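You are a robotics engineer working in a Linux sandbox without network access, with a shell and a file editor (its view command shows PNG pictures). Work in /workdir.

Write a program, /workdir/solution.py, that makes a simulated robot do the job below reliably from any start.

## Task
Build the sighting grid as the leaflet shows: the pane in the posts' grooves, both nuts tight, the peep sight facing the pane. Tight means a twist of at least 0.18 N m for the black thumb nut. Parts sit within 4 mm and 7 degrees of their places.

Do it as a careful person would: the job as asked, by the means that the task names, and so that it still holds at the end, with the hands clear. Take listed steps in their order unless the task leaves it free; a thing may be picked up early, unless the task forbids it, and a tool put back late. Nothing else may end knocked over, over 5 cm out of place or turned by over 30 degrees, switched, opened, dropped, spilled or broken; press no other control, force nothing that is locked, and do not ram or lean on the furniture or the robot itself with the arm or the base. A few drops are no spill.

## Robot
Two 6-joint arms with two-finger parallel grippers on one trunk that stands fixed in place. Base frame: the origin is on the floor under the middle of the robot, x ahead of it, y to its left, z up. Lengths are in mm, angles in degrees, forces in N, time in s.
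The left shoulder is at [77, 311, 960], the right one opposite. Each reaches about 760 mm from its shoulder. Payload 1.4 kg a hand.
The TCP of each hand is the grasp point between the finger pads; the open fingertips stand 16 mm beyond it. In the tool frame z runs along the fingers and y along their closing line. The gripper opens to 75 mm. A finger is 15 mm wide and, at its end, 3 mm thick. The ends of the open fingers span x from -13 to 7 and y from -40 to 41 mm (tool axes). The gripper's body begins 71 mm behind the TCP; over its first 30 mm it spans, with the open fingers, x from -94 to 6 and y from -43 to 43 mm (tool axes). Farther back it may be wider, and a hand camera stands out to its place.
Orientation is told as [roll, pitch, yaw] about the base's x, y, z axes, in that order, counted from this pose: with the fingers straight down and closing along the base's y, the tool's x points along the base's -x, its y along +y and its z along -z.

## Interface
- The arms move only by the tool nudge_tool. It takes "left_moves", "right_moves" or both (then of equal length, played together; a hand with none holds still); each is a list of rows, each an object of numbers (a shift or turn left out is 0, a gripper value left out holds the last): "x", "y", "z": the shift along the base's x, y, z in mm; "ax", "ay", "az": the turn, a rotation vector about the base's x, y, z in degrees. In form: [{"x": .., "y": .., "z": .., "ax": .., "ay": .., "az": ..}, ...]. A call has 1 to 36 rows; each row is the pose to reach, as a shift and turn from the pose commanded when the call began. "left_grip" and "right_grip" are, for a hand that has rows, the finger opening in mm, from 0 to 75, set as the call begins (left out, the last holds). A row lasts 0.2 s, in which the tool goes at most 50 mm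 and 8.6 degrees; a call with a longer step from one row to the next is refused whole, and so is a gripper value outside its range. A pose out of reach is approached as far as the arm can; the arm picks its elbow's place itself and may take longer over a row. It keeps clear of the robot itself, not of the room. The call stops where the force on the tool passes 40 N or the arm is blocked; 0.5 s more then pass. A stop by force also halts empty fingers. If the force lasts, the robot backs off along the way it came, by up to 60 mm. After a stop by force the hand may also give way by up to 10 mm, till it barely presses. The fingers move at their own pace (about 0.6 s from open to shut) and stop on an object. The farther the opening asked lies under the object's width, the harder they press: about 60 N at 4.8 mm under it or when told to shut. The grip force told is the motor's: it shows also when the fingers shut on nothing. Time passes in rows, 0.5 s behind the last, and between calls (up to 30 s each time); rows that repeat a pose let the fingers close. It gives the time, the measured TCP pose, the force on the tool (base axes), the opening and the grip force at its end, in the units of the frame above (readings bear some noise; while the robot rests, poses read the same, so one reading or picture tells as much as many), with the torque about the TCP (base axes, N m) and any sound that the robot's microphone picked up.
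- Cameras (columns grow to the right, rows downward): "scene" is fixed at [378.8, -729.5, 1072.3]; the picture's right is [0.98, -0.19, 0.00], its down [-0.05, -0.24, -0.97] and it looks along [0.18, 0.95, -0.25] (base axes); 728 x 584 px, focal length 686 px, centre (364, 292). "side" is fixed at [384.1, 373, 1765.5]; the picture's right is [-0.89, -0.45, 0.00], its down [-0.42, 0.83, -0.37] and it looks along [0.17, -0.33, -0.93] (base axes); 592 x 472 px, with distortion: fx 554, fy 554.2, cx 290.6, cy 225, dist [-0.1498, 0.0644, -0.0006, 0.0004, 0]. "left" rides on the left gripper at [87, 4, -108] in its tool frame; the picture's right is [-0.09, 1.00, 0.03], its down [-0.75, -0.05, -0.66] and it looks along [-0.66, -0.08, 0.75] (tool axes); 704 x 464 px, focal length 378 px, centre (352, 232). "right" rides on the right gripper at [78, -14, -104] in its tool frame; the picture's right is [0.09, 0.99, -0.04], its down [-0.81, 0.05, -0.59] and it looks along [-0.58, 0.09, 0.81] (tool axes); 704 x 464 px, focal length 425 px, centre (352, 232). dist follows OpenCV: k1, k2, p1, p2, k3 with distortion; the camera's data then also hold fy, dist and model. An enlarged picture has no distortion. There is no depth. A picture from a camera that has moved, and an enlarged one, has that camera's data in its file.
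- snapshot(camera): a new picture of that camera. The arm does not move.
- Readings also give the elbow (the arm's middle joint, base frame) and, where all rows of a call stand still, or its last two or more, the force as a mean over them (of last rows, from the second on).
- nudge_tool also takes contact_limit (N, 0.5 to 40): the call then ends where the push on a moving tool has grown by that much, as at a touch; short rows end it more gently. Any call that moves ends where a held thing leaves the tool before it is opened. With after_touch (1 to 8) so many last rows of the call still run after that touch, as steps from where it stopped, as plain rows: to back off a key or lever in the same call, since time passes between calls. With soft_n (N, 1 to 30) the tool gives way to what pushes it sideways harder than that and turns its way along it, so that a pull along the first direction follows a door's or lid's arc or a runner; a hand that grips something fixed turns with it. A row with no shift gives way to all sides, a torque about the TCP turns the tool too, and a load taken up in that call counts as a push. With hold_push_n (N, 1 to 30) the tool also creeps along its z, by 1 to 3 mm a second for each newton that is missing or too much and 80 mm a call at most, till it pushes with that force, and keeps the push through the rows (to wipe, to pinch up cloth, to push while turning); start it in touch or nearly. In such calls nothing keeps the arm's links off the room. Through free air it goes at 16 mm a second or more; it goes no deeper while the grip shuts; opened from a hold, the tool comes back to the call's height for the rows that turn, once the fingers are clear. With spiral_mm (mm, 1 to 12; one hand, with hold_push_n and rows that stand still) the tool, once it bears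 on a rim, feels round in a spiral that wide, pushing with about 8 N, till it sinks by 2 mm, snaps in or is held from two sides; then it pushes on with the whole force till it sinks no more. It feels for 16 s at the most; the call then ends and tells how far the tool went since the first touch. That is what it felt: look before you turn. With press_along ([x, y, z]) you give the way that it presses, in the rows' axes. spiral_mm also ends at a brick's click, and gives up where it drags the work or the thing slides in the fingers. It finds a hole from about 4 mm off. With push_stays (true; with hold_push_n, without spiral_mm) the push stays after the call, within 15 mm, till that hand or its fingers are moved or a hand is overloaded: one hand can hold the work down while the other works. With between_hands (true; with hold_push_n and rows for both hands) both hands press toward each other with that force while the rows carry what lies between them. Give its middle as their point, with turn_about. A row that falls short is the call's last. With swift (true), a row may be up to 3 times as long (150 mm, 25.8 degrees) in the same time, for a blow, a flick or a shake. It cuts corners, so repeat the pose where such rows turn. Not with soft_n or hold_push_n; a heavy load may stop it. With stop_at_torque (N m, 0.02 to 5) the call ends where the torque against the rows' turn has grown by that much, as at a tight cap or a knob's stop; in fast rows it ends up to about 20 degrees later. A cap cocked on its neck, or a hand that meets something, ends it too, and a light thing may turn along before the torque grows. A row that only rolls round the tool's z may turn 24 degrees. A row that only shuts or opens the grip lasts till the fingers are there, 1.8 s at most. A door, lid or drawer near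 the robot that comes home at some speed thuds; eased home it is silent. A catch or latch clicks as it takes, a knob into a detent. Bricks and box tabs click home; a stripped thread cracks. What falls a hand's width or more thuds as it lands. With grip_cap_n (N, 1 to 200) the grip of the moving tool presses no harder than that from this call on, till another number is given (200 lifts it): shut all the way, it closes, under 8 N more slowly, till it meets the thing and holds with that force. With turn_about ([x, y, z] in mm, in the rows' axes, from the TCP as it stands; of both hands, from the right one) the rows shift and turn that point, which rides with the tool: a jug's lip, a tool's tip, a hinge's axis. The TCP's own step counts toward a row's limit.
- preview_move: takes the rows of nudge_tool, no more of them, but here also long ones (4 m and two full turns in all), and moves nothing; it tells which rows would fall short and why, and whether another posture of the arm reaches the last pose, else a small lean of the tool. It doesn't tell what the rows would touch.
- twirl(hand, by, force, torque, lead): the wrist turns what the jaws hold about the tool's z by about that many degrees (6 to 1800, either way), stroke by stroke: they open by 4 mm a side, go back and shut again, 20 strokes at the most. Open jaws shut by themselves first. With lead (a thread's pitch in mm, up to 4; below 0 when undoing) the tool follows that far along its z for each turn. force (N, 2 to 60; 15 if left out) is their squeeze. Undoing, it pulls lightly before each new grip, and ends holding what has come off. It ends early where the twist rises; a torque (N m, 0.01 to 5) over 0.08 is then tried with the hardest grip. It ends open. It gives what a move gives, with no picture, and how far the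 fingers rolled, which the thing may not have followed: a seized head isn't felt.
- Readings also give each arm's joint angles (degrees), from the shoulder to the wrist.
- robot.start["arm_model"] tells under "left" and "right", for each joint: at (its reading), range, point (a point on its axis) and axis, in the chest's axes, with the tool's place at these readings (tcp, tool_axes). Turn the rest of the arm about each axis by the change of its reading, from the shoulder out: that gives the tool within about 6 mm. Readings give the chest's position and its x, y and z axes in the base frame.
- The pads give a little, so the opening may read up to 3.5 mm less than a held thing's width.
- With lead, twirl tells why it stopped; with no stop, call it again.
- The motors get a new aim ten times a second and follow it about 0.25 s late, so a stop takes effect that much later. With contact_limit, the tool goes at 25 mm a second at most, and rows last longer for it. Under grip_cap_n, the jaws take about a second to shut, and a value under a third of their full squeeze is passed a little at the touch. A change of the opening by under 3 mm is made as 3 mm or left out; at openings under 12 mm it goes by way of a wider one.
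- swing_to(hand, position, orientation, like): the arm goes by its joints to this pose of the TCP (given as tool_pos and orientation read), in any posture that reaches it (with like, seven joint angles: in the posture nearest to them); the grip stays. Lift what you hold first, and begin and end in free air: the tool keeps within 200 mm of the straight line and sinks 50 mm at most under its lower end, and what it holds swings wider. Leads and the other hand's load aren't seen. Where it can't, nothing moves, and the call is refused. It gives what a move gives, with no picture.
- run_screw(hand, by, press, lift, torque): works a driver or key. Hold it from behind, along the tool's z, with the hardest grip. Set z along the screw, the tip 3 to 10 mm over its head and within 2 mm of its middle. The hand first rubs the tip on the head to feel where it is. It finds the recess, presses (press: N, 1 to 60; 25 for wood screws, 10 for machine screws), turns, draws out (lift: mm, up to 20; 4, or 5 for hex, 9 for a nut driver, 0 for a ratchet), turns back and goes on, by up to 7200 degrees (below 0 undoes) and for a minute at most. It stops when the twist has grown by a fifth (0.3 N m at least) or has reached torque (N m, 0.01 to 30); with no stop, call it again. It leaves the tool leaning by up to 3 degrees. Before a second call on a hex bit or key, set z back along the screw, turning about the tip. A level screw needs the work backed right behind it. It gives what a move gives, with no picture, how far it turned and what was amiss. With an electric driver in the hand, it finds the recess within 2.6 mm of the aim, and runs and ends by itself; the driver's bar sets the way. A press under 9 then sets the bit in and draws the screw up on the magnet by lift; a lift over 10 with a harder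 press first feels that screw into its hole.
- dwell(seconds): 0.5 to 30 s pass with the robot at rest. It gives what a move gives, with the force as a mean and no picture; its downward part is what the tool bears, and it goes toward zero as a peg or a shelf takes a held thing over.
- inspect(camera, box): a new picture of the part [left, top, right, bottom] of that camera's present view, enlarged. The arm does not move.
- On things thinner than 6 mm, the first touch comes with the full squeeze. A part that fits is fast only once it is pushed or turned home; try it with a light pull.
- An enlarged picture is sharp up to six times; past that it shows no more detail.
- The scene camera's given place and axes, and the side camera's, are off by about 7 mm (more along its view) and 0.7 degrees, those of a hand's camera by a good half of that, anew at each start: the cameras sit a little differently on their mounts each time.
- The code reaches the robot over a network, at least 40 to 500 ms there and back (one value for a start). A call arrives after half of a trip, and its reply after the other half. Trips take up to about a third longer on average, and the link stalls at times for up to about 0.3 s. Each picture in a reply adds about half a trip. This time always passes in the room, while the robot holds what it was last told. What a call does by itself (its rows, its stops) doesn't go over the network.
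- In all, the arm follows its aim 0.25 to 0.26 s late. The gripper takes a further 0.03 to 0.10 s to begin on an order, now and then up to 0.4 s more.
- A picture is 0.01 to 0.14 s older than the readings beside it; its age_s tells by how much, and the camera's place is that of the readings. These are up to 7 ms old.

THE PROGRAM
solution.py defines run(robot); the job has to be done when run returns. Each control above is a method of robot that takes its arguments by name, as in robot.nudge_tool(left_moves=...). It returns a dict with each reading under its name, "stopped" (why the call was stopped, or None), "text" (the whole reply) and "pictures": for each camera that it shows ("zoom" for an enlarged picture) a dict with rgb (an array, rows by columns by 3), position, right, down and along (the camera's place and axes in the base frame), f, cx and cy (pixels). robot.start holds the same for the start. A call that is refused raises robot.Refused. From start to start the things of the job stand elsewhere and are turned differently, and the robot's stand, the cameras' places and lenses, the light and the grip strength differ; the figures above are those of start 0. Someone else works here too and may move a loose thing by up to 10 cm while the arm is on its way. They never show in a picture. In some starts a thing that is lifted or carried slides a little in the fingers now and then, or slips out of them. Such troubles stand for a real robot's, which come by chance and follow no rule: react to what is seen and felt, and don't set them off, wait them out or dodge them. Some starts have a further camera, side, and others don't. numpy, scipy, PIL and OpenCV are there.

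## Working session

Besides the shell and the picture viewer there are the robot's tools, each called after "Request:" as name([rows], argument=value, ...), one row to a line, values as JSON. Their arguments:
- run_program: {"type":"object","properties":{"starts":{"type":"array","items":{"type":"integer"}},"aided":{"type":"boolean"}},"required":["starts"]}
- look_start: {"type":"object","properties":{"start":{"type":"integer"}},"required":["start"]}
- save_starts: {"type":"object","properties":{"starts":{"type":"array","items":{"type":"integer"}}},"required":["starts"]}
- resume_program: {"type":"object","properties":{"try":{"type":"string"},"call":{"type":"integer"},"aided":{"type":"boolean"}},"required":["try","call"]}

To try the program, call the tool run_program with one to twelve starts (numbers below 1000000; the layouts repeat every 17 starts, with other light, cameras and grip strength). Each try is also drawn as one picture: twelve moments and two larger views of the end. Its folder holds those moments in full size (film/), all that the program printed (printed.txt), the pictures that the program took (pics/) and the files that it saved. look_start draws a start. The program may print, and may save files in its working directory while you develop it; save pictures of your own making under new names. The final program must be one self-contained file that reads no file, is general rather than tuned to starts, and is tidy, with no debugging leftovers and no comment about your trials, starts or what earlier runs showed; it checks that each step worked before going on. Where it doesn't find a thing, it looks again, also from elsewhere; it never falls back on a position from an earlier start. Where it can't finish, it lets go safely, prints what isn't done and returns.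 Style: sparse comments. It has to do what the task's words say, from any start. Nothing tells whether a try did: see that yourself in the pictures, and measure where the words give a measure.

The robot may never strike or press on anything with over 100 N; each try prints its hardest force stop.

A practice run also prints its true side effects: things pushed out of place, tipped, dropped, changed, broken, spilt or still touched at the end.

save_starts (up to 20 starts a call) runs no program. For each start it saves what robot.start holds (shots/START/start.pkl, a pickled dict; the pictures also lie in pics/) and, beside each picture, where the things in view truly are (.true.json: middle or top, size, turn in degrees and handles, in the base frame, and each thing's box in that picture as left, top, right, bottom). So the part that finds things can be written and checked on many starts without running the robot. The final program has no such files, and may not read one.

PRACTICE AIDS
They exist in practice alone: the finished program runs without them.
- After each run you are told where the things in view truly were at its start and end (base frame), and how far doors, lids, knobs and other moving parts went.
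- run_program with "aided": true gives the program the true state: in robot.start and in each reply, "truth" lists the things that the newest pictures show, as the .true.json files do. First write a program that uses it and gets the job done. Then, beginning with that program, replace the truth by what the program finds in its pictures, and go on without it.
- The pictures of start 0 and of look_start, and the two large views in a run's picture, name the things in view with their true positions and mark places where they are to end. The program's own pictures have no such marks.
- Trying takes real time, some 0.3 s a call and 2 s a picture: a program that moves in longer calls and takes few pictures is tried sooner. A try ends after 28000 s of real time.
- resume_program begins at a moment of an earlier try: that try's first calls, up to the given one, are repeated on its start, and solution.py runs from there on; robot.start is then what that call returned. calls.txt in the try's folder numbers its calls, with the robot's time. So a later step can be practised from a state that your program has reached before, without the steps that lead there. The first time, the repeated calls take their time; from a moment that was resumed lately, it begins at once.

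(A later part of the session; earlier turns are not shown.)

```bash
cd /workdir && cat src/80_work.py src/85_screw.py
```

```text
# What may have become of a load: mm sunk, mm slid about, degrees of unseen play in the arm, and how unlikely that is.
SLIDES = ((0, 0.5, 0, 0), (0, 0.7, 0.25, 0.02), (3, 3.5, 0.15, 0.07), (11, 4, 0.15, 0.1), (20, 4, 0.15, 0.1), (29, 4, 0.15, 0.1))


def gazes(eyes, point, rng):
    """Poses of a hand camera, rolled at random, that show a point beyond the fingertips."""
    along = unit(point - eyes)
    right = unit(np.cross(along, UP))
    R = np.stack([right, np.cross(along, right), along], -1)
    return pose(eyes, R @ rot(2, rng.uniform(0, 2 * np.pi, len(eyes))) @ rot(0, -16 * DEG))


class Worker:
    """Looks at things, takes them and sets them down."""

    def __init__(self, robot):
        self.world = World(robot)
        self.rng = self.world.rng

    def travel(self, arm, q, opening=None):
        if opening is not None and abs(opening - arm.grip) > 1:
            arm.jaws(opening)
        path = Space(self.world, arm).route(q, self.rng)
        if path is None:
            raise Setback(f"the {arm.side} arm finds no free way")
        arm.glide(path)

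    def park(self, arm):
        q = np.array([-35 * arm.chain.sense[0], 6, 90, 84, 0, 0]) * DEG
        if norm(arm.q - q) > 5 * DEG:
            self.travel(arm, q)

    def watch(self, arm, point, busy, face=None):
        """Points the idle hand's camera at a point, clear of the other arm's postures in busy and not grazing a face."""
        world, count = self.world, 3000
        centres, radii = world.other(arm).body(busy, 50)
        taken = np.c_[centres.reshape(-1, 3), np.tile(radii, len(busy))]
        hiding = np.c_[centres[0] - 12 * UP, radii + 6]
        eyes = arm.chain.root + self.rng.uniform((60, -260, -60), (450, 260, 220), (count, 3))
        T = np.concatenate([[arm.camera.T], gazes(eyes, point, self.rng)])
        q, cost = strain(arm, T @ inv(arm.camera.local))
        local, along = at(inv(T), point), unit(point - T[:, :3, 3])
        cost += norm(local) / 200 + 0.3 * norm(q - arm.q) + 1.5 * np.abs(along[:, 1]) + 6 * (along[:, 2] + 0.55) ** 2
        cost[0] -= 1
        if face is not None:
            cost += 7 * np.maximum(0.55 - np.abs(along @ face), 0)
        good = np.flatnonzero(np.isfinite(cost) & arm.view.holds(arm.view.project(local), 60) & (local[:, 1] < 0))
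        space = Space(world, arm)
        sights = np.linspace(point - 45 * along[good], T[good, :3, 3], 50)
        cost[good] += 3 * (space.boxes.distance(sights).min(0) < 15)
        best = np.inf, None
        for i in good[np.argsort(cost[good])]:
            if cost[i] > best[0]:
                break
            centres, radii = arm.body(q[i], 75)
            apart = (cdist(centres, taken[:, :3]) - radii[:, None] - taken[:, 3]).min()
            cost[i] += 4 * behind_balls(T[i, :3, 3], point[None], hiding)[0]
            cost[i] += 2 * behind_balls(world.cameras["scene"].place, point[None], np.c_[centres, radii + 45])[0]
            if cost[i] < best[0] and apart > 70 and space.clearance(q[i:i + 1], 75)[0] > 35:
                best = cost[i], i
        if best[1] is None:
            self.park(arm)
        elif best[1]:
            self.travel(arm, q[best[1]], 75)
        world.locate(arm)

    def pictures_of(self, arm, point, width):
        """What the hand's camera and the fixed ones show round a point."""
        world = self.world
        return [world.snapshot(arm.side), *filter(None, (world.zoom(camera, point, width) for camera in world.fixed))]

    def approach(self, arm, thing, G, opening):
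        """Brings the tool to the pose G in a thing's frame, making sure that the thing is still there."""
        world = self.world
        self.travel(arm, arm.inverse(backed_off(thing.T @ G, 50))[0], opening)
        picture = world.locate(arm)
        world.fit([picture], *arm.fingers.values())
        self.see_at_hand(arm, picture, thing)
        arm.slide(backed_off(thing.T @ G, 22))
        arm.slide(backed_off(thing.T @ G, 1))
        self.see_at_hand(arm, world.snapshot(arm.side), thing)
        goal = thing.T @ G
        arm.inch(goal, PINCH, axes_of(goal).T / spread((2, 1, 2), 2)[:, None], 6)
        trace("at grasp", axes_of(goal).T @ arm.error(goal, PINCH) / U6)

    def see_at_hand(self, arm, picture, thing):
        """Fits a thing in the hand's picture, and calls in the fixed cameras if that is doubtful."""
        if self.world.fit([picture], thing) < 0.35:
            arm.joints.loosen(0.3 * DEG)
            self.unsettle(thing)
            self.expect(self.pictures_of(arm, thing.middle, 50 + 2 * thing.shape.radius), thing)

    def expect(self, pictures, thing):
        """Fits a thing that may have been nudged since it was last seen."""
        if self.world.fit(pictures, thing) < 0.3:
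            self.unsettle(thing, by=3)
            if self.world.fit(pictures, thing) < 0.3:
                raise Setback(f"the {thing.name} is not where it was")

    def pick(self, move):
        world, arm, thing = self.world, move.arm, move.thing
        self.approach(arm, thing, move.grip @ move.lean, HANDLING[thing.shape].opening)
        arm.jaws(0, HANDLING[thing.shape].force)
        trace("opening", arm.opening, arm.reply[arm.side + "_gripper_force"])
        if not -4 < arm.opening - move.width < 2.5:
            raise Setback(f"the fingers missed the {thing.name}")
        thing.attach(arm.tool)
        arm.load, arm.lost = thing, False
        clear = thing.middle[2] + lift_for(thing)
        arm.slide(shifted(arm.T, lift_for(thing) * UP), 6)
        thing.loosen(spread((1.5, 2, 1.5), (6, 2.5, 4)), arm.T @ pose(PINCH))
        thing.confine(arm.tool, arm.T @ inv(move.grip), spread((9, 0.3, 9), (0.6, 9, 0.6)), arm.T @ pose(PINCH))
        pictures = self.pictures_of(arm, thing.middle - 15 * UP, 60 + 2 * thing.shape.radius)
        self.see_load(arm, pictures)
        trace("in hand", step_between(pose(PINCH), thing.local @ move.grip @ pose(PINCH)) / U6, arm.opening)
        for host in thing.seat.hosts if thing.seat else ():
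            self.unsettle(host, by=5)
            world.fit(pictures, host)
        thing.seat = None
        if thing.middle[2] < clear - 7:
            arm.slide(shifted(arm.T, (clear - thing.middle[2]) * UP), 6)

    def see_load(self, arm, pictures):
        """Finds how the fingers hold their load, which may have slid down in them."""
        world, thing = self.world, arm.load
        before, best = world.belief.state(), (0.2, None)
        for sunk, slide, play, doubt in SLIDES:
            arm.joints.loosen(play * DEG)
            thing.local = inv(arm.T) @ shifted(thing.T, -sunk * UP)
            thing.loosen(spread((slide, 0.3, slide), (0.7, 1.5 * slide, 0.7)), arm.T @ pose(PINCH))
            world.fit(pictures, thing)
            score = world.agreement(pictures, thing) - doubt
            trace(" load", sunk, play, round(score, 2))
            if score > best[0]:
                best = score, world.belief.state()
            world.belief.restore(before)
            if best[0] > 0.48 - doubt:
                break
        if not best[1]:
            raise Setback(f"the {thing.name} isn't seen in the fingers")
        world.belief.restore(best[1])

    def goal(self, arm, seat, height):
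        """The tool's pose that holds its load this high over a seat's mouth."""
        T, period = seat.above(height), seat.shape.period
        turn = yaw_of(inv(T) @ arm.load.T)
        return T @ upright(0, 0, 0, turn - wrap(turn, period) if period else turn) @ inv(arm.load.local)

    def see_seat(self, arm, seat):
        """Takes pictures of a seat's mouth with all cameras, and fits what the seat is in."""
        world, mouth = self.world, seat.above(5)
        ends = [at(mouth, (x, 0, 0)) for x in ((-seat.reach, seat.reach) if seat.reach > 30 else (0,))]
        pictures = self.pictures_of(arm, mouth[:3, 3], 70 + 1.6 * seat.reach)
        pictures += filter(None, (world.zoom(world.other(arm).side, end, 80) for end in ends))
        for host in seat.hosts:
            self.expect(pictures, host)
        return pictures

    def aim(self, arm, seat):
        """Brings the load onto the arc along which the shoulder alone lowers it into the mouth."""
        thing, tip = arm.load, arm.load.local[:3, 3]
        rows = [np.eye(6)[3:] / (2 * DEG)]
        for x in (-seat.reach, seat.reach):
            end = at(thing.T, (x, 0, 0))
            way, skew = arm.joints.jacobian(end)[:3, 1], np.eye(3)
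            skew[:2, 2] = -way[:2] / way[2]
            rows.append(skew @ lever(end - thing.place)[:3] / np.sqrt(2) / np.array([[seat.play], [seat.play], [2.2]]))
        weights, goal = np.vstack(rows), self.goal(arm, seat, 0)
        swing = arm.joints.jacobian(goal[:3, 3])[:, 1]
        goal = moved(goal, swing * 3.0 / swing[2])
        aimed = norm(weights @ arm.error(goal, tip)) < 1.25
        trace(" aim", norm(weights @ arm.error(goal, tip)), arm.error(goal, tip) / U6, "doubt", thing.doubt(seat.hosts[0], thing.place) / U6)
        if not aimed:
            arm.inch(goal, tip, weights)
        return aimed

    def lower(self, arm, seat):
        """Lets the shoulder sink until the load is in the mouth or rests on its rim."""
        for _ in range(4):
            height = seat.heights(arm.load).max()
            trace(" lower", seat.heights(arm.load), arm.error(self.goal(arm, seat, 0), arm.load.local[:3, 3]) / U6)
            if height < -1.5:
                return
            arm.pulse(np.eye(6)[1] * (height + 2.5) / -arm.joints.jacobian(arm.load.place)[2, 1], free=False)

    def insert(self, arm, seat):
        thing = arm.load
        self.see_load(arm, self.see_seat(arm, seat))
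        if seat.standoff:
            arm.slide(seat.short_of(self.goal(arm, seat, 10), arm), 6)
            arm.slide(self.goal(arm, seat, 10), 5)
        arm.slide(self.goal(arm, seat, 5), 6)
        for _ in range(5):
            for _ in range(4):
                self.see_load(arm, self.see_seat(arm, seat))
                if self.aim(arm, seat):
                    break
            self.lower(arm, seat)
            arm.slide(self.goal(arm, seat, -8), 3)
            trace(" entered", seat.heights(thing))
            self.unsettle(*seat.hosts)
            self.see_load(arm, self.see_seat(arm, seat))
            trace(" seen", seat.heights(thing), step_between(self.goal(arm, seat, 0) @ thing.local, thing.T) / U6)
            if seat.heights(thing).max() < -2.5:
                return
            arm.slide(self.goal(arm, seat, 5), 6)
            self.unsettle(*seat.hosts)
        raise Setback(f"the {thing.name} doesn't go {seat.name}")

    def unsettle(self, *things, by=1):
        """Allows for what a touch may have done to things."""
        for thing in things:
            if thing.parent is self.world.table:
                thing.loosen(by * spread((1, 1, 0.05), (0, 0, 60 / thing.shape.radius)), pose(thing.middle))
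            else:
                thing.loosen(by * spread((0.3, 0.3, 0.1), (0.8, 0.8, 1.5)))
                self.unsettle(thing.parent, by=by)

    def push_home(self, arm, seat):
        """Lowers the load to the bottom of its seat, or as far as the hand has room."""
        space = Space(self.world, arm, [arm.load], True)
        for height in np.arange(-2, seat.slack, 3) - seat.depth:
            if space.clearance(arm.inverse(self.goal(arm, seat, height))[0][None], arm.opening)[0] > 0:
                break
        for _ in range(3):
            arm.slide(self.goal(arm, seat, height), 8)
            trace(" home", seat.heights(arm.load) + seat.depth, arm.error(self.goal(arm, seat, height), arm.load.local[:3, 3]) / U6)
            if seat.heights(arm.load).max() < height + 3.5:
                return

    def release(self, arm):
        thing, arm.load = arm.load, None
        thing.attach(self.world.table)
        arm.jaws(HANDLING[thing.shape].opening)
        arm.slide(backed_off(arm.T, 50))

    def deliver(self, move):
        """Takes the load to its seat, lets go and checks that it is home."""
        world, arm, thing, seat = self.world, move.arm, move.thing, move.seat
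        self.travel(arm, arm.inverse(seat.short_of(move.above(18), arm) @ inv(thing.local))[0])
        if seat.depth:
            mouth, lowest = move.above(0), move.above(-seat.depth) @ inv(thing.local)
            busy = [arm.q, *arm.inverse(np.array([backed_off(lowest, 50), lowest]))[0]]
            self.watch(world.other(arm), mouth[:3, 3], busy, mouth[:3, 1] if thing.shape is PANE else None)
        picture = world.locate(arm)
        try:
            if seat.depth:
                self.insert(arm, seat)
            else:
                self.see_load(arm, [picture])
        except Setback:
            arm.slide(shifted(arm.T, (15 - seat.heights(thing).min()) * UP), 6)
            arm.slide(seat.short_of(arm.T, arm), 6)
            raise
        self.push_home(arm, seat)
        thing.seat = seat if seat.hosts else None
        home = self.goal(arm, seat, -seat.depth) @ thing.local
        poses = [home, shifted(home, thing.place - home[:3, 3])]
        self.release(arm)
        thing.assume(seat.holder or world.table, home, np.zeros(6))
        self.unsettle(*seat.hosts)
        deviation = spread(0.5, (0.6, 0.6, 2)) if seat.depth else spread((3, 3, 0), (0, 0, 4))
        if not world.choose(self.see_seat(arm, seat), thing, poses, deviation, 0.3, 0.5, seat.holder):
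            raise Setback(f"the {thing.name} isn't seen {seat.name}")
        trace("RESULT", thing.name, step_between(home, thing.T) / U6, seat.heights(thing) + seat.depth)
        if seat.depth and seat.heights(thing).max() > 2.5 - seat.depth:
            thing.seat = seat.turned(0, "stuck " + seat.name)
            raise Setback(f"the {thing.name} is {thing.seat.name}")

    def carry(self, move):
        trace("=====", move.thing.name, move.seat.name, move.arm.side, round(move.cost, 1), "tilt", int(np.arctan2(*-(move.above(0) @ move.grip)[2, [0, 2]]) / DEG), "clock", max(a.reply["clock"] for a in self.world.arms))
        self.park(self.world.other(move.arm))
        if not move.arm.load:
            self.pick(move)
        self.deliver(move)
class Screwing:
    """Runs a thumb nut down its stud in strokes of a tilted hand, and tightens it."""

    STEP = 5 * DEG
    TWIST = 0.22
    SEATED = POST_TOP + RAIL_HEIGHT - STUD_TOP

    def __init__(self, worker, nut):
        self.worker, self.world, self.nut, self.post = worker, worker.world, nut, nut.seat.hosts[0]
        ways = [self.stroke(arm, tilt * DEG) for arm in self.world.arms for tilt in range(0, 61, 5)]
        _, self.arm, self.grasps = max(ways, key=lambda way: way[0])
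        if len(self.grasps) < 6:
            raise Setback(f"no hand has room to turn the {nut.name}")

    def stroke(self, arm, tilt):
        """The best unbroken clockwise run of grasps with this tilt, and its merit."""
        grasps = np.array([grasp(0, 4.5, -azimuth, tilt) for azimuth in np.arange(0, 3.5 * np.pi, self.STEP)])
        q, cost = strain(arm, shifted(self.nut.T, np.outer((2, -self.gap), UP))[:, None] @ grasps)
        space, cost = Space(self.world, arm, [self.nut, self.post], True), cost.max(0)
        cost[space.clearance(q[1], 48) < 1.5] = np.inf
        best = 0.0, arm, []
        for limit in (1.8, 2.4, 3.5, 6):
            runs, count = ndimage.label(cost < limit)
            for run in (grasps[runs == k + 1][1:-1] for k in range(count)):
                best = max(best, (len(run) * np.cos(tilt / 1.5) / (2 + limit), arm, run), key=lambda way: way[0])
        return best

    def path(self, rise):
        return self.arm.inverse(upright(*self.nut.place + rise * UP, yaw_of(self.nut.T)) @ self.grasps)[0]

    @property
    def gap(self):
        return self.nut.seat.heights(self.nut)[0] - self.SEATED

    def look(self):
        self.nut.loosen(spread((0.1, 0.1, 0.6), (0.2, 0.2, 0)))
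        self.worker.unsettle(self.post)
        pictures = [self.world.snapshot(self.arm.side)]
        self.world.fit(pictures, self.nut, self.post, *(thing for thing in self.world.things if thing.shape in (RAIL, BASE)))
        if self.world.agreement(pictures, self.nut) < 0.2:
            self.worker.expect(self.worker.pictures_of(self.arm, self.nut.middle, 80), self.nut)

    def turn(self):
        """Makes one stroke, and tells whether the twist rose."""
        try:
            self.arm.glide(self.path(-0.5)[1:], turn=7.5, wait=5, settle=0, stop_at_torque=0.15, **self.arm.gripping(0, 20))
        except Stopped as stop:
            return "torque" in str(stop)
        return False

    def go_back(self, first):
        path = self.path(1)
        here = norm(path - self.arm.q).argmin()
        way = path[np.linspace(here, first, abs(here - first) + 1).round().astype(int)]
        self.arm.glide(way, 40, 13, wait=3, settle=1, swift=True, **self.arm.gripping(48))
        self.look()

    def nudge(self, first, press):
        """Turns on slowly by a few steps, and tells the twist that the motors then give."""
        self.arm.glide(self.path(0)[first + 1:first + 4], turn=1.5, wait=3, settle=5, press=-press * UP, relax=False)
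        twist = self.arm.twist(self.nut.place)
        trace(" nudge", press, round(twist, 2), self.arm.reply[self.arm.side + "_ft_torque"], self.arm.reply[self.arm.side + "_gripper_force"])
        self.arm.relax()
        self.go_back(first)
        return twist

    def tighten(self):
        """Turns with a firm grip, bearing down to hold the base, until the twist is well over that of the empty hand."""
        first, twists = len(self.grasps) // 3, []
        self.go_back(first)
        friction = self.nudge(first, 0)
        for _ in range(4):
            self.arm.jaws(0, 52)
            if not 22 < self.arm.opening < 28:
                raise Setback(f"the fingers missed the {self.nut.name}")
            twists.append(self.nudge(first, 9) - friction)
            if len(twists) > 1 and np.mean(twists[-2:]) > self.TWIST:
                return True
        return False

    def run(self):
        worker, arm = self.worker, self.arm
        trace("===== screw", arm.side, "tilt", int(np.arccos(-self.grasps[0][2, 2]) / DEG + .5), "arc", len(self.grasps) * 5, "clock", arm.reply["clock"])
        worker.park(self.world.other(arm))
        worker.travel(arm, self.path(30)[0], 48)
        self.world.locate(arm)
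        arm.slide(arm.forward(self.path(0)[0]))
        for _ in range(int(10 * 2 * np.pi / (self.STEP * (len(self.grasps) - 1)))):
            resisted = self.turn()
            trace(" stroke", resisted, round(self.gap, 1), arm.opening, arm.reply[arm.side + "_ft_torque"])
            if self.gap < (4 if resisted else -0.5):
                if self.tighten():
                    arm.slide(backed_off(arm.T, 50))
                    worker.unsettle(self.post.parent, by=4)
                    self.world.fit(worker.pictures_of(arm, self.post.middle, 350), *self.world.resting)
                    return
                if resisted:
                    break
            self.go_back(0)
        raise Setback(f"the {self.nut.name} doesn't get tight")
```

```bash
cd /workdir && cat src/50_arm.py src/60_world.py
```

```text
class Setback(Exception):
    """A step that did not work."""


class Stopped(Setback):
    """A move that the robot ended early."""


def balls(a, b, count, radius):
    return np.c_[np.linspace(a, b, count), np.full(count, radius)]


class Arm:
    """Moves one soft arm along paths of true joint angles, against the friction of its joints."""

    STIFFNESS = np.array([80.0, 80.0, 80.0, 10.0, 10.0, 10.0])
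    PULSE_GAIN = np.array([1.1, 1.2, 0.9, 0.6, 0.7, 0.75])
    PRELOAD = np.array([0.36, 0, 0, 0, 0, 0]) * DEG
    SUBSETS = np.array(list(itertools.product((0.0, 1.0), repeat=6))[1:])
    LINKS = {1: balls((0, 0, 0), (0, 0, 264), 7, 52),
             2: balls((-25, 0, 40), (0, 0, 252), 7, 52),
             3: np.vstack([balls((-30, 0, 15), (-68, 0, 74), 3, 44), [0, 0, 74, 40]])}

    def __init__(self, robot, side, belief):
        self.robot, self.side = robot, side
        self.chain = Chain(robot.start, side)
        self.joints = Joints(belief, self.chain)
        self.tool = Thing("palm", PALM, self.joints, deviation=spread(1.5, 0.5))
        told = self.told_pose(robot.start)
        self.view = Picture(side, robot.start["pictures"][side])
        self.camera = Frame(belief, self.tool, inv(told) @ self.view.told, spread((2.3, 2.3, 4.8), 0.27))
        self.fingers = {s: Thing("finger", shape, self.tool) for s, shape in FINGERS.items()}
        self.command = self.chain.inverse(told)[0]
        self.bias, self.drag = np.zeros(6), np.zeros(6)
        self.load, self.lost, self.grip, self.adrift = None, False, 75.0, False
        self.read(robot.start)

    def told_pose(self, reply):
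        turn = Rotation.from_euler("xyz", reply[self.side + "_orientation"], degrees=True)
        return pose(reply[self.side + "_tool_pos"], turn.as_matrix() @ FINGERS_DOWN)

    def read(self, reply):
        q = self.chain.from_readings(reply[self.side + "_joint angles"])
        noise = spread(0.105, 0.058)
        J = self.chain.jacobian(q) / noise[:, None]
        error = step_between(self.chain.forward(q), self.told_pose(reply)) / noise
        q = q + np.linalg.solve(J.T @ J + np.eye(6) / noise[3] ** 2, J.T @ error)
        self.reply = reply
        self.stance = q, self.joints.causes(q, self.command - q), reply[self.side + "_opening"]

    @property
    def stance(self):
        return self.joints.read, self.joints.present, self.opening

    @stance.setter
    def stance(self, stance):
        self.joints.read, self.joints.present, self.opening = stance
        for side, finger in self.fingers.items():
            finger.local = pose((0, side * self.opening / 2, 0))

    @property
    def q(self):
        return self.joints.q

    @property
    def T(self):
        return self.tool.T

    def forward(self, q):
        return self.joints.mount @ self.chain.forward(q) @ self.tool.local

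    def inverse(self, T):
        return self.chain.inverse(inv(self.joints.mount) @ T @ inv(self.tool.local))

    def hand(self, opening):
        """Balls (x, y, z, radius) that fill the hand, in the tool's frame."""
        camera, half = self.camera.local[:3, 3], opening / 2
        finger = np.vstack([balls((5.5, 1.5, 14.5), (-3.5, 1.5, 14.5), 3, 1.5),
                            balls((5, 2.3, 8), (4.5, 3, -8), 4, 2.3),
                            balls((-8, 2, 9), (-42, 2, -38), 8, 2.0),
                            balls((1, 6, -20), (0, 17, -50), 4, 6.0),
                            balls((-50, 7, -50), (-88, 7, -60), 4, 7.0)]) + [0, half, 0, 0]
        width = max(28, half + 12)
        return np.vstack([finger, finger * [1, -1, 1, 1],
                          *(balls((x, -width, -75), (x, width, -75), 5, 19) for x in (-84, -57, -30, -4)),
                          balls((-44, 0, -100), (-44, 0, -170), 4, 35), [-82, 0, -102, 20],
                          balls((0, 0, -125), camera - (10, 0, 15), 6, 9), np.r_[camera - (-3, 0, 4), 17]])

    def body(self, q, opening):
        """Centres and radii of the balls of the links and then of the hand."""
        F = self.joints.mount @ self.chain.frames(q)
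        parts = [(F[..., link, :, :], b) for link, b in self.LINKS.items()]
        parts.append((F[..., 6, :, :] @ self.tool.local, self.hand(opening)))
        return np.concatenate([apply(T, b[:, :3]) for T, b in parts], -2), np.concatenate([b[:, 3] for _, b in parts])

    def rows_needed(self, path, mm, degrees):
        F = self.chain.forward(path)
        turn = norm(log_rot(F[1:, :3, :3] @ np.swapaxes(F[:-1, :3, :3], 1, 2)))
        return np.maximum.reduce([norm(np.diff(F[:, :3, 3], axis=0)) / mm, turn / (degrees * DEG),
                                  np.abs(np.diff(path, axis=0)).max(1) / (1.5 * degrees * DEG)])

    def play(self, commands, **options):
        """Sends commands for the motors, one to a row."""
        path = np.clip(np.vstack([self.command, commands]), self.chain.low + DEG, self.chain.high - DEG)
        path[0] = self.command
        counts = np.maximum(np.ceil(self.rows_needed(path, 47, 24 if "swift" in options else 8.4)), 1).astype(int)
        path = np.vstack([np.linspace(a, b, n + 1)[1:] for a, b, n in zip(path, path[1:], counts)])
        for first in range(0, len(path), 36):
            part, origin = path[first:first + 36], self.chain.forward(self.command)
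            rows = [dict(zip(("x", "y", "z", "ax", "ay", "az"), (step_between(origin, T) / spread(1, 1)).tolist()))
                    for T in self.chain.forward(part)]
            try:
                reply = self.robot.nudge_tool(**{self.side + "_moves": rows}, **options)
            except self.robot.Refused as refusal:
                raise Setback(f"a move of the {self.side} arm was refused ({refusal})") from refusal
            self.command = part[-1]
            self.read(reply)
            if reply["stopped"] or "out of reach" in reply["text"] or self.adrift:
                trace("ANCHOR", reply["stopped"], [line for line in reply["text"].split("\n") if "reach" in line])
                self.anchor()
            if reply["stopped"]:
                self.lost = self.lost or "left the tool" in reply["stopped"]
                raise Stopped(f"the {self.side} arm was {reply['stopped']}")

    def anchor(self):
        """Commands the present pose outright, so that the command is known again."""
        reply = self.reply
        self.command, self.adrift = self.chain.inverse(self.told_pose(reply))[0], False
        try:
            reply = self.robot.swing_to(hand=self.side, position=reply[self.side + "_tool_pos"],
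                                        orientation=reply[self.side + "_orientation"],
                                        like=reply[self.side + "_joint angles"])
        except self.robot.Refused:
            self.adrift = True
        self.read(reply)

    def band(self, q):
        """The middle and half the width of the band of commands that leave the joints at rest at q."""
        weight = self.joints.weight(q)
        middle = self.joints.to_reading(q) - DEG * weight * [0, 0.032, 0.02, 0.11, 0, 0]
        return middle, DEG * ([0.56, 0.25, 0.55, 0.82, 0.72, 0.7] + np.abs(weight) * [0, 0.135, 0.075, 0, 0, 0]) + self.drag

    def glide(self, path, speed=28.0, turn=6.5, wait=0, settle=2, press=(0, 0, 0), relax=True, **options):
        """Follows a path at speed mm and turn degrees a row, leading each joint by what it would trail."""
        path = np.vstack([self.q, path])
        path = np.vstack([np.linspace(a, b, 2 + int(norm(b - a) / 0.1))[:-1] for a, b in zip(path, path[1:])] + [path[-1]])
        way = np.r_[0, np.cumsum(self.rows_needed(path, speed, min(turn, speed / 2.5)) + 1e-9)]
        count = int(way[-1] + 2.5)
        pace = np.minimum(np.minimum(2 * np.arange(count) + 2, count - np.arange(count)), 4)
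        marks = np.r_[0, np.cumsum(pace)] * way[-1] / pace.sum()
        path = np.stack([np.interp(marks, way, column) for column in path.T], 1)
        commands, lead = [self.command + self.pressing(self.q, press)] * wait, np.zeros(6)
        for q, step in zip(path[1:], np.diff(path, axis=0)):
            middle, half = self.band(q)
            lead = np.clip(lead + step / (0.1 * DEG), -1, 1)
            steady = middle + lead * half + self.pressing(q, press)
            commands.append(steady + step * [0.1, 0.1, 0.1, 0.5, 0.5, 0.5])
        self.play(commands + [steady] * settle + [middle + self.PRELOAD] * relax, **options)
        self.bias *= 0.3

    def relax(self):
        self.play([self.band(self.q)[0] + self.PRELOAD])

    def twist(self, point):
        """The torque that the motors tell about the upright through a point, in N m."""
        torque, force = (np.array(self.reply[self.side + reading]) for reading in ("_ft_torque", "_ft_force"))
        return (torque + np.cross(self.T[:3, 3] - point, force) / 1000)[2]

    def line(self, A, B):
        """Joint angles along the straight way between two tool poses."""
        step = step_between(A, B)
        count = 2 + int(norm(step / spread(8, 4)))
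        return self.inverse(np.array([moved(A, step * s) for s in np.linspace(0, 1, count)]))

    def slide(self, T, speed=12.0, **options):
        path, room = self.line(self.T, T)
        if room[-1] < -8 * DEG:
            raise Setback(f"the {self.side} arm doesn't reach far enough")
        self.glide(path[1:], speed, **options)

    def pulse(self, step, free=True):
        """Knocks the joints on by a small step, and learns from how far they went if nothing touches."""
        before, way = self.q, np.sign(step)
        middle, half = self.band(before)
        peak = middle + self.bias + way * half + step / self.PULSE_GAIN
        rest = middle + self.PRELOAD + 0.6 * step
        self.play([np.where(way, self.command + (peak - self.command) / 0.6, rest), rest])
        gone = (self.q - before) * way
        miss = np.abs(way) * ((np.abs(step) - gone) / self.PULSE_GAIN + 0.08 * DEG * (gone < 0.05 * DEG))
        miss = np.clip(miss, -0.5 * DEG, (0.4 if free else 0.15) * DEG)
        self.bias = 0.88 * self.bias + 0.35 * way * miss
        self.drag = np.clip(self.drag + 0.1 * free * miss, -0.3 * DEG, 0.6 * DEG)

    def error(self, goal, tip):
        """The step that the tool lacks to a goal, about a point of the tool."""
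        return step_between(self.T @ pose(tip), goal @ pose(tip))

    def best_step(self, goal, tip, weights):
        """The step, of as few joints as will do, that is likely to leave the least error."""
        error = weights @ self.error(goal, tip)
        J = weights @ self.joints.jacobian(at(self.T, tip))
        effect = (J ** 2).sum(0)
        used = J * self.SUBSETS[:, None]
        steps = np.linalg.solve(np.swapaxes(used, 1, 2) @ used + np.diag(0.001 * effect), (error @ used)[..., None])[..., 0]
        scatter = (0.03 * steps) ** 2 + self.SUBSETS * (DEG * np.array([0.03, 0.04, 0.05, 0.02, 0.02, 0.02])) ** 2
        return steps[np.argmin(((steps @ J.T - error) ** 2).sum(1) + scatter @ effect)]

    def inch(self, goal, tip=(0, 0, 0), weights=np.diag(1 / spread(1.3, 1.8)), pulses=12, free=True):
        """Pulses until the weighted error at the tip is under 1."""
        for _ in range(pulses):
            if norm(weights @ self.error(goal, tip)) < 1:
                return True
            step = self.best_step(goal, tip, weights)
            if np.abs(step).max() > 0.8 * DEG:
                self.glide([self.q + step], 12)
            else:
                self.pulse(0.85 * step, free)
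        return norm(weights @ self.error(goal, tip)) < 1

    def gripping(self, opening, force=200):
        """The options that set the fingers as a move begins."""
        self.grip = float(opening)
        return {"grip_cap_n": force, self.side + "_grip": self.grip}

    def jaws(self, opening, force=200):
        self.play([self.command] * 2, **self.gripping(opening, force))

    def pressing(self, q, force):
        """What to add to the commands for the fingertips to press with a force in N."""
        tips = self.chain.forward(q)[:3, 2] * 8
        return force @ (lever(tips) @ self.chain.jacobian(q))[:3] / 1000 / self.STIFFNESS
class World:
    """What the robot knows of its cameras, its arms and the things on the table."""

    def __init__(self, robot):
        self.robot, self.rng, self.belief = robot, np.random.default_rng(0), Belief()
        self.table = Frame(self.belief, None, pose((0, 0, 740)), spread((10, 10, 15), (0, 0, 1)))
        self.arms = [Arm(robot, side, self.belief) for side in ("left", "right")]
        self.views = {name: Picture(name, robot.start["pictures"][name])
                      for name in ("scene", "side") if name in robot.start["pictures"]}
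        self.fixed = list(self.views)
        self.cameras = {name: Frame(self.belief, None, view.told, spread((4.2, 4.2, 8.5), 0.48))
                        for name, view in self.views.items()}
        for arm in self.arms:
            self.views[arm.side], self.cameras[arm.side] = arm.view, arm.camera
        self.things = []
        self.clutter = None

    def other(self, arm):
        return self.arms[arm is self.arms[0]]

    def put(self, thing, T, deviation, parent=None):
        """Takes a thing to be near a pose."""
        thing.assume(parent or self.table, T, deviation, pose(at(T, thing.shape.middle * (1, 1, 0))))
        if thing not in self.things:
            self.things.append(thing)

    def forget(self, *things):
        self.things = [thing for thing in self.things if thing not in things]

    @property
    def resting(self):
        return [thing for thing in self.things if all(thing is not arm.load for arm in self.arms)]

    @property
    def stances(self):
        return [arm.stance for arm in self.arms]

    @contextlib.contextmanager
    def recalled(self, picture):
        """The frame of a picture's camera, with the arms as they stood for it."""
        now = self.stances
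        for arm, stance in zip(self.arms, picture.stances):
            arm.stance = stance
        try:
            yield self.cameras[picture.camera]
        finally:
            for arm, stance in zip(self.arms, now):
                arm.stance = stance

    def eye(self, picture):
        with self.recalled(picture) as camera:
            return camera.T

    def snapshot(self, camera):
        return Picture(camera, self.robot.snapshot(camera=camera)["pictures"][camera], self.stances)

    def zoom(self, camera, point, width):
        """An enlarged picture of about width mm round a point, or None where that is out of view."""
        view, local = self.views[camera], at(inv(self.cameras[camera].T), point)
        if local[2] < 30 or not view.holds(view.project(local), -0.2 * width * view.f / local[2]):
            return None
        size = view.size * max(width * view.f / local[2] / view.size[1], 1 / 6)
        if size[0] > 0.85 * view.size[0]:
            return self.snapshot(camera)
        corner = np.clip(view.through_lens(local) - size / 2, 0, view.size - size)
        box = [int(v) for v in (*corner, *(corner + size))]
        return Picture(camera, self.robot.inspect(camera=camera, box=box)["pictures"]["zoom"], self.stances)

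    def locate(self, arm):
        """Takes a picture with a hand's camera and finds the hand's pose from the things in it."""
        picture, before = self.snapshot(arm.side), self.belief.state()
        if self.fit([picture], *self.resting) < 0.5:
            self.belief.restore(before)
            arm.joints.loosen(0.5 * DEG)
            self.fit([picture], *self.resting, least=0.35)
        return picture

    def blockers(self, camera):
        """The solids and the balls of the robot that may hide something from a camera."""
        solids, round_ones = [(TRUNK, np.eye(4), -4.0)], []
        for arm in self.arms:
            T = arm.T
            solids += [(PALM, T, 2.0)] + [(f.shape, T @ f.local, 0.8) for f in arm.fingers.values()]
            centres, radii = arm.body(arm.q, arm.opening)
            round_ones.append(np.c_[centres, radii][radii > (30 if arm.side == camera else 8)])
        return solids, np.vstack(round_ones)

    def outlines(self, pictures, things):
        found = []
        for picture in pictures:
            with self.recalled(picture) as camera:
                solids, round_ones = self.blockers(picture.camera)
                solids += [(thing.shape, thing.T, -0.15) for thing in self.things]
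                for thing in things:
                    in_front = (solids, round_ones) if thing in self.things else ([], round_ones[:0])
                    outline = Outline(picture, camera.T, thing.shape, thing.T, *in_front)
                    outline.thing, outline.slopes = thing, thing.slopes_from(camera)
                    found.append(outline)
        return [outline for outline in found if len(outline) >= 10]

    def fit(self, pictures, *things, least=0.25):
        """Lays things on their edges in pictures and learns from that. Tells how well they fit, or 0."""
        for arm in self.arms:
            arm.joints.wander()
        outlines = self.outlines(pictures, things)
        if not outlines:
            return 0.0
        before, root = self.belief.state(), self.belief.root()
        total = root @ best_shift(outlines, [o.flow @ (o.slopes @ root) for o in outlines], self.rng)
        self.belief.correct(total)
        outlines = self.outlines(pictures, things)
        for o in outlines:
            o.search(7)
        for width in (3.0, 2.0, 1.5, 1.2, 1.0, 1.0):
            information, pull, fits = np.zeros_like(root), np.zeros(len(root)), []
            eyes = {picture: self.eye(picture) for picture in pictures}
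            for o in outlines:
                o.place(eyes[o.picture], o.thing.T)
                H, g, quality = o.evidence(width)
                if quality > least or width > 1.2:
                    information, pull = information + o.slopes.T @ H @ o.slopes, pull + o.slopes.T @ g
                    fits.append(quality)
            P = self.belief.given(information)
            step = P @ (pull + information @ total) - total
            self.belief.correct(step)
            total += step
        if not fits:
            self.belief.restore(before)
            return 0.0
        self.belief.P = P
        return max(fits)

    def agreement(self, pictures, thing):
        """The share of a thing's edges that the pictures show where they are believed to be."""
        outlines = self.outlines(pictures, [thing])
        for o in outlines:
            o.search(5)
        return sum(len(o) * o.evidence(1.2)[2] for o in outlines) / (sum(len(o) for o in outlines) + 15)

    def darkness(self, pictures, shape, T):
        """How clearly the pictures show the marks of a part with this pose."""
        total = 0.0
        for picture in pictures:
            M = inv(self.eye(picture)) @ T
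            for point, normal, aside in shape.marks:
                points = apply(M, point + np.outer((-1, 1, -0.15, 0, 0.15), aside))
                pixels = picture.project(points).round().astype(int)
                if unit(points[3]) @ M[:3, :3] @ normal < -0.2 and picture.holds(pixels).all():
                    light = np.log(picture.smooth[pixels[:, 1], pixels[:, 0]].mean(1) + 10)
                    total += np.clip(light[:2].min() - light[2:].min() - 0.06, -0.06, 0.4)
        return total

    def turn_right(self, pictures, thing, ways):
        """Of so many turns that give the same outline, takes the one that its marks show."""
        turns = upright(0, 0, 0, np.arange(ways) * 2 * np.pi / ways)
        scores = [self.darkness(pictures, thing.shape, thing.T @ turn) for turn in turns]
        trace("marks", thing.name, np.array(scores))
        thing.relabel(turns[np.argmax(scores)])
        return max(scores)

    def choose(self, pictures, thing, poses, deviation, least, enough=1, parent=None, odds=itertools.repeat(0)):
        """Tries a thing at each pose and leaves it at the best, or forgets it if none agrees well enough."""
        before, best = self.belief.state(), (least, None)
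        for T, bonus in zip(poses, odds):
            self.put(thing, T, deviation, parent)
            self.fit(pictures, thing)
            score = self.agreement(pictures, thing) + bonus
            trace("guess", thing.name, thing.middle.round(), int(tilt_of(thing.T) / DEG), int(yaw_of(thing.T) / DEG), round(score, 2))
            if score > best[0]:
                best = score, self.belief.state()
            self.belief.restore(before)
            if score > enough:
                break
        if best[1]:
            self.belief.restore(best[1])
        else:
            self.forget(thing)
        return thing in self.things
```

```bash
cd /workdir && for f in off.py tmp/p4.py tmp/p5.py tmp/p6.py tmp/p9.py tmp/p7.py exp/dbg.py t.sh v.sh; do echo "#### $f"; cat $f; done; ls shots/3/pics; ls runs/043_start1006 runs/043_start1006/dump | head -60
```

```text
#### off.py
exec(open('/workdir/lib.py').read()); exec(open('/workdir/exp/dbg.py').read())
from tl import *
import sys
DBG['log']=sys.stdout; DBG['dump']=False
def ld(run,start,n):
    return load_dump('/workdir/runs/%03d_start%d/dump/'%(run,start),'fit%03d'%n if isinstance(n,int) else n)
class R: pass
def survey(i):
    s,out=pickle.load(open(glob.glob(f'/workdir/runs/*_start{i}/survey.pkl')[0],'rb'))
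    r=R(); r.start=s; tr=s['truth']+sum((o[3] for o in out),[])
    return r,out,list({(t['name'],tuple(np.round(np.array(t['centre'])/8))):t for t in tr}.values())
def stance(w,o):
    for a,(reply,cmd) in zip(w.arms,o[2]): a.command=cmd; a.read(dict(reply,text=''))
    return Picture(o[0],o[1])
#### tmp/p4.py
from off import *
DBG['log']=open('/dev/null','w')
def world(i):
    w=load_dump('tmp/w/%d_'%i,'world')[0]
    r,out,tr=survey(i); pics=[]
    for o in out[:1]+out[2:]: p=stance(w,o); p.stances=w.stances; pics.append(p)
    w.clutter=Clutter(w,Finder(w,pics).views())
    for t in w.things: t.seat=None
    return w
def why(w,t,T=None,lift=28):
    how=HANDLING[t.shape]; T=t.T if T is None else T
    for a in w.arms:
        space=Space(w,a,[t],True); tool=T@how.grasps
        q,cost=strain(a,np.stack([tool, shifted(tool, lift * UP), backed_off(tool, 25), backed_off(tool, 50)], 1))
        ok=(tool[:,2,2]<.1)&(np.abs(tool[:,2,1])<.3)&np.isfinite(cost).all(1)
        print(t.name,T[:3,3].round(),a.side,'reach',ok.sum(),end=' ')
        if not ok.any(): print(); continue
        Q=q[ok].reshape(-1,6); c,r=a.body(Q,how.opening); c=c[:,4:]; r=r[4:]
        hand=a.hand(how.opening); asr=apply(a.chain.forward(Q+a.joints.read-a.q),hand[:,:3])
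        G=np.array([(space.boxes.distance(c)-r).min(1),(c[...,2]-space.floor-r).min(1),(w.clutter.distance(c)-r).min(1),(space.trunk.distance(asr)-hand[:,3]).min(1)-6]).reshape(4,-1,4).min(2)
        h=a.hand(how.opening); own=(np.min([s.outside(apply(how.grasps[ok], h[:, :3])) for s in t.shape.solids],0) - h[:, 3]).min(1)
        G=np.vstack([G,own]); k=np.argsort(-G.min(0))[:2]
        print('box,floor,clutter,trunk,own',*[(G[:,j].round(1),'tilt %d az %d'%(np.arctan2(-tool[ok][j][2,0],-tool[ok][j][2,2])/DEG,np.arctan2(-tool[ok][j][0,1],tool[ok][j][1,1])/DEG)) for j in k])
#### tmp/p5.py
from off import *
DBG['draw']=False; DBG['log']=open('/dev/null','w')
def job_of(i,fresh=False):
    f='tmp/w/%d_'%i
    if fresh or not os.path.exists(f+'job'):
        r,out,tr=survey(i); J=Job(r); w=J.world; w.robot=None; DBG['truth']=tr
        for a in w.arms: a.robot=None; w.fit([a.view],*a.fingers.values())
        def tour(v):
            pics=[]
            for o in out: p=stance(w,o); p.stances=w.stances; pics.append(p)
            return pics
        J.tour=tour; J.survey(); del J.tour; print(i,len(w.things),truth_check(w))
        DBG['dir']=f; DBG['robot']=None
        with open(f+'job','wb') as h: Dump(h).dump((w,J))
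    return load_dump(f,'job')[1]
def sim(J):
    w=J.world; out=[]; J.tows=collections.Counter(); J.homes=getattr(J,"homes",{})
    def carry(m):
        Q=m.above(-m.seat.depth); T=Q@m.grip
        out.append('%s%s %.1f%s%d%s'%(m.thing.name[:4],'' if m.seat.hosts and 'wrong' not in m.seat.name and 'place' not in m.seat.name else '>',m.cost,m.arm.side[0],np.arctan2(-T[2,0],-T[2,2])/DEG+.5,'L' if m.lean[1,1]<1 else ''))
        w.put(m.thing,Q,np.zeros(6),m.seat.holder); m.thing.seat=m.seat if m.seat.hosts else None
    def run(s): out.append('S%s%d/%d'%(s.arm.side[0],np.arccos(-s.grasps[0][2,2])/DEG+.5,len(s.grasps)*5))
    def tow(s): out.append('TOW%s%s%s%d'%(s.arm.side[0],s.hook[:2,3].round(),s.poses[-1][:2,3].round(),yaw_of(s.poses[-1])/DEG)); w.put(s.thing,s.poses[-1],np.zeros(6))
    J.carry=carry; Screwing.run=run; Towing.run=tow
    try:
        while J.pending() and len(out)<20: J.advance(J.pending())
    except Setback as e: out.append('***'+str(e))
    return ' '.join(out)
#### tmp/p6.py
import re
def resurvey(run,st,n,log=False):
    w,J=ld(run,st,'free%d'%n); L=open('runs/%03d_start%d/trace.txt'%(run,st)).read().split('FREE %d '%n)[1].split('SURVEY')[0]
    for k in re.findall(r' fit (\d+) ',L):
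        w2,pics,_=ld(run,st,int(k))
        if len(pics)>5: break
    if not hasattr(w.belief,'prior'): w.belief.prior=Job(survey(1)[0]).world.belief.prior
    for a,b in zip(w.arms,w2.arms): a.stance=b.stance
    J.tour=lambda v:pics
    DBG['log']=sys.stdout if log else open('tmp/log.txt','w'); J.survey(); DBG['log']=open('/dev/null','w')
    print(run,st,n,' '.join('%s %.2f'%(t.name[:2],w.agreement(pics,t)) for t in w.things),len(w.things),[t.seat.name for t in J.parts if t.seat])
    return J
#### tmp/p9.py
def rs(run,st,n):
    t=time.time(); J=resurvey(run,st,n); print('   ',[(t.name[:4],t.middle.round(),int(tilt_of(t.T)/DEG),int(yaw_of(t.T)/DEG)) for t in J.parts if t in J.world.things and not t.seat],open('tmp/log.txt').read().count('SURVEY'),'tours',int(time.time()-t),'s',flush=True); return J
#### tmp/p7.py
def crop(w,p,t,size=300,pad=1.5):
    o=w.outlines([p],[t]); im=p.rgb[...,::-1]
    P=p.project(apply(inv(w.eye(p))@t.T,t.shape.corners)); c=(P.min(0)+P.max(0))/2; r=max(np.ptp(P,axis=0).max()/2*pad,20); k=size/2/r
    im=cv2.warpAffine(im,np.array([[k,0,size/2-k*c[0]],[0,k,size/2-k*c[1]]]),(size,size),flags=cv2.INTER_CUBIC)
    for x in o:
        x.search(5); wt=x.match(1.2*max(1,.3*x.scale.mean()))[1]
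        for (u,v),g in zip((x.pixels-c)*k+size/2,wt): cv2.circle(im,(int(u*16),int(v*16)),16,(0,255,0) if g>.3 else (255,0,255),-1,16,4)
    return im
def sheet(ims,cols=4):
    ims=ims+[ims[0]*0]*(-len(ims)%cols); cv2.imwrite('tmp/a.png',np.vstack([np.hstack(ims[i:i+cols]) for i in range(0,len(ims),cols)]))
def show(specs,cols=4,size=300,after=False):
    ims=[]
    for run,st,n in specs:
        w,pics,things=ld(run,st,n)
        if after: w.fit(pics,*things)
        ims+=[crop(w,p,things[0],size) for p in pics]
    sheet(ims,cols)
#### exp/dbg.py
import pickle, time, os, types
np.set_printoptions(precision=2, suppress=True, linewidth=200)
U6 = spread(1, 1)
DBG = dict(n=0, draw=True, dump=True, seen={}, t0=time.time(), log=None)
def trace(*a):
    if DBG['log'] is None: DBG['log'] = open('trace.txt', 'w')
    print('%5.0f' % (time.time()-DBG['t0']), *a, file=DBG['log'], flush=True)
class Dump(pickle.Pickler):
    def persistent_id(self, o):
        if isinstance(o, (type, Shape)):
            for k, v in list(globals().items())+[('FINGERS[%d]' % s, f) for s, f in FINGERS.items()]:
                if v is o: return k
        if o is DBG.get('robot') and o is not None: return 'None'
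        if isinstance(o, Clutter):
            if not hasattr(o, 'saved') or not os.path.exists(DBG['dir']+o.saved):
                o.saved = 'c%04d' % DBG['n']; pickle.dump(o.__dict__, open(DBG['dir']+o.saved, 'wb'))
            return 'load_clutter(where+"%s")' % o.saved
        if isinstance(o, Picture):
            if not hasattr(o, 'saved'):
                DBG['p'] = DBG.get('p', 0)+1; o.saved = 'p%04d' % DBG['p']
                pickle.dump({k: v for k, v in o.__dict__.items() if k in ('camera', 'f', 'centre', 'rgb', 'bend', 'size', 'told', 'stances')}, open(DBG['dir']+o.saved, 'wb'))
            return 'load_picture(where+"%s")' % o.saved
    def reducer_override(self, o):
        if isinstance(o, types.FunctionType) and '<locals>' in o.__qualname__:
            return Closure, (o.__qualname__.split('.<')[0], dict(zip(o.__code__.co_freevars, (c.cell_contents for c in o.__closure__))))
        return NotImplemented
class Closure:
    def __new__(cls, outer, cells):
        code = [c for c in eval(outer).__code__.co_consts if isinstance(c, types.CodeType)][0]
        return types.FunctionType(code, globals(), None, None, tuple(types.CellType(cells.get(k)) for k in code.co_freevars))
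def load_clutter(f):
    p = Clutter.__new__(Clutter); p.__dict__.update(pickle.load(open(f, 'rb'))); return p
def load_picture(f):
    p = Picture.__new__(Picture); p.__dict__.update(pickle.load(open(f, 'rb'))); return p
def load_dump(where, name):
    class L(pickle.Unpickler):
        def persistent_load(self, k): return eval(k, globals(), dict(where=where))
    return L(open(where+name, 'rb')).load()
def dump(name, w, *rest):
    if w.robot is None: return
    import os
    DBG['robot'] = w.robot; DBG['dir'] = 'dump/'; os.makedirs('dump', exist_ok=True)
    with open('dump/'+name, 'wb') as f: Dump(f).dump((w, *rest))
def _evidence(self, width, f=Outline.evidence):
    DBG['seen'][id(self)] = self; return f(self, width)
def _fit(world, pictures, *things, f=World.fit, **k):
    DBG['n'] += 1; DBG['seen'] = {}; T0 = things[0].T if things else None
    if DBG['dump']: dump('fit%03d' % DBG['n'], world, pictures, things)
    r = f(world, pictures, *things, **k); outlines = list(DBG['seen'].values())
    if not things: return r
    if len(things) > 3: trace('  fit', DBG['n'], 'all', pictures[0].camera, ' '.join('%s %.2f' % (o.thing.name[-4:], o.quality) for o in outlines))
    else: trace('  fit', DBG['n'], things[0].name[-5:], ' '.join('%s:%d/%.2f' % (o.picture.camera[:2], len(o), o.quality) for o in outlines), (step_between(T0, things[0].T)/U6).round(1))
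    for o in outlines if DBG['draw'] else ():
        p = o.picture
        if not hasattr(p, 'drawn'): p.drawn = p.rgb[..., ::-1].copy(); p.file = 'fit%03d_%s_%d.jpg' % (DBG['n'], p.camera, pictures.index(p))
        for u, v in o.pixels: cv2.circle(p.drawn, (int(u*16), int(v*16)), 12, (255, 0, 255), -1, 16, 4)
        if world.robot: cv2.imwrite(p.file, p.drawn)
    return r
def _glide(a, path, speed=28., *r, f=Arm.glide, **k):
    q0 = a.q; f(a, path, speed, *r, **k)
    with open('glides.pkl', 'ab') as h: pickle.dump((a.side, q0, np.array(path), a.q, speed, a.drag.copy(), a.joints.weight(a.q)), h)
def _read(a, r, f=Arm.read):
    x = [l for l in r.get('text', '').split('\n') if l and not l.startswith(('left_', 'right_', 'chest', 'clock', 'right joints', 'left joints'))]
    if x and r is not getattr(a, 'reply', r): trace('TEXT', x)
    f(a, r)
Outline.evidence, World.fit, Arm.glide, Arm.read = _evidence, _fit, _glide, _read
KIND={'grid frame base':BASE,'grooved post':POST,'grid pane':PANE,'top rail':RAIL,'sight stem':STEM,'peep sight':PEEP,'black thumb nut':NUT,'post holder':HOLDER,'pane holder':STAND}
def truth_check(world):
    tr = DBG.get('truth'); B = [t for t in world.things if t.shape is BASE]
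    if not tr or not B: return ''
    x = [x for x in tr if KIND.get(x['name']) is BASE][-1]; M = upright(*x['centre'], x['yaw']*DEG)@inv(upright(*B[0].middle, yaw_of(B[0].T)))
    return 'base %d/%d ' % (norm(B[0].middle-x['centre']), yaw_of(M)/DEG)+' '.join('%.0f' % min([norm(at(M, t.middle)-x['centre']) for x in tr if KIND.get(x['name']) is t.shape]+[999]) for t in world.things)
def _snapshot(world, camera):
    r = world.robot.snapshot(camera=camera)
    for x in r.get('truth', ()):
        tr = DBG.setdefault('truth', [])
        if x['name'] in KIND and not any(y['name'] == x['name'] and norm(np.subtract(x['centre'], y['centre'])) < 1.5 for y in tr):
            tr.append(x); print(DBG['n'], r['clock'] if 'clock' in r else '', x['name'], x['centre'], x['yaw'], x['tilt'], file=open('truth.txt', 'a'))
    return Picture(camera, r['pictures'][camera], world.stances)
World.snapshot = _snapshot
def _advance(job, seat, f=Job.advance):
    DBG['step'] = DBG.get('step', 0)+1; trace('STEP', DBG['step'], 'clock', max(a.reply['clock'] for a in job.world.arms)); dump('step%d' % DBG['step'], job.world, job); return f(job, seat)
def _free(job, f=Job.withdraw):
    DBG['free'] = DBG.get('free', 0)+1; trace('FREE', DBG['free'], 'clock', max(a.reply['clock'] for a in job.world.arms)); dump('free%d' % DBG['free'], job.world, job); return f(job)
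Job.advance, Job.withdraw = _advance, _free
def resumed(robot, where, name):
    w, job = load_dump(where+'dump/', name); w.robot = robot
    for a in w.arms: a.robot = robot
    return job
Job.PATIENCE = 7
def _report(job, f=Job.report): return f(job)+' rss %d' % (__import__('resource').getrusage(0).ru_maxrss/1024)
Job.report = _report
#### t.sh
#!/bin/bash
# t.sh run start [from-pattern [to-pattern [grep]]]
cat /workdir/runs/0$1_start$2/trace.txt | awk -v a="${3:-.}" -v b="${4:-NEVER}" '$0~a{f=1} f{print} f&&$0~b{exit}' | sed 's/^ *[0-9]* //; s/  */ /g; s/\[ /[/g; s/ \]/]/g; s/-0\. /0 /g; s/\. / /g' | grep -E -- "${5:-.}" | cut -c1-150
#### v.sh
#!/bin/bash
# v.sh run cols width pattern...
cd /workdir; rm -f tmp/a.png
python3 - "$@" <<'P'
import sys
from tl import *
r,c,w,*ps=sys.argv[1:]
fs=[f for p in ps for f in sorted(glob.glob(f'runs/{r}/'+(('fit%03d_*'%int(p)) if p.isdigit() else p)))]
mont(fs,'tmp/a.png',int(c),int(w)); print(len(fs),'pictures')
P
000_left.json
000_left.png
000_left.true.json
000_right.json
000_right.png
000_right.true.json
000_scene.json
000_scene.png
000_scene.true.json
000_side.json
000_side.png
000_side.true.json
runs/043_start1006:
calls.txt
dump
film
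film.png
fit001_left_0.jpg
fit002_right_0.jpg
fit003_left_0.jpg
fit004_side_0.jpg
fit005_left_0.jpg
fit006_left_0.jpg
fit007_left_0.jpg
fit008_right_0.jpg
fit009_left_0.jpg
fit010_right_0.jpg
fit014_left_0.jpg
fit015_scene_0.jpg
fit017_right_0.jpg
fit020_right_0.jpg
fit023_right_0.jpg
fit029_right_13.jpg
fit105_right_0.jpg
fit108_right_0.jpg
fit109_right_0.jpg
fit109_scene_1.jpg
fit109_side_2.jpg
fit110_right_0.jpg
fit112_left_3.jpg
fit112_right_0.jpg
fit112_scene_1.jpg
fit112_side_2.jpg
fit114_left_0.jpg
fit117_left_0.jpg
fit118_left_0.jpg
fit118_scene_1.jpg
fit118_side_2.jpg
fit123_left_0.jpg
fit124_right_0.jpg
fit125_scene_0.jpg
fit126_right_0.jpg
fit127_right_0.jpg
fit128_side_0.jpg
fit129_left_0.jpg
fit130_right_0.jpg
fit131_left_0.jpg
fit132_left_0.jpg
fit133_left_0.jpg
fit134_right_0.jpg
fit135_left_0.jpg
fit136_right_0.jpg
fit159_left_0.jpg
fit162_left_0.jpg
fit163_left_0.jpg
fit163_scene_1.jpg
fit164_side_2.jpg
fit165_right_0.jpg
fit166_left_0.jpg
fit167_left_0.jpg
fit167_right_3.jpg
fit167_scene_1.jpg
```

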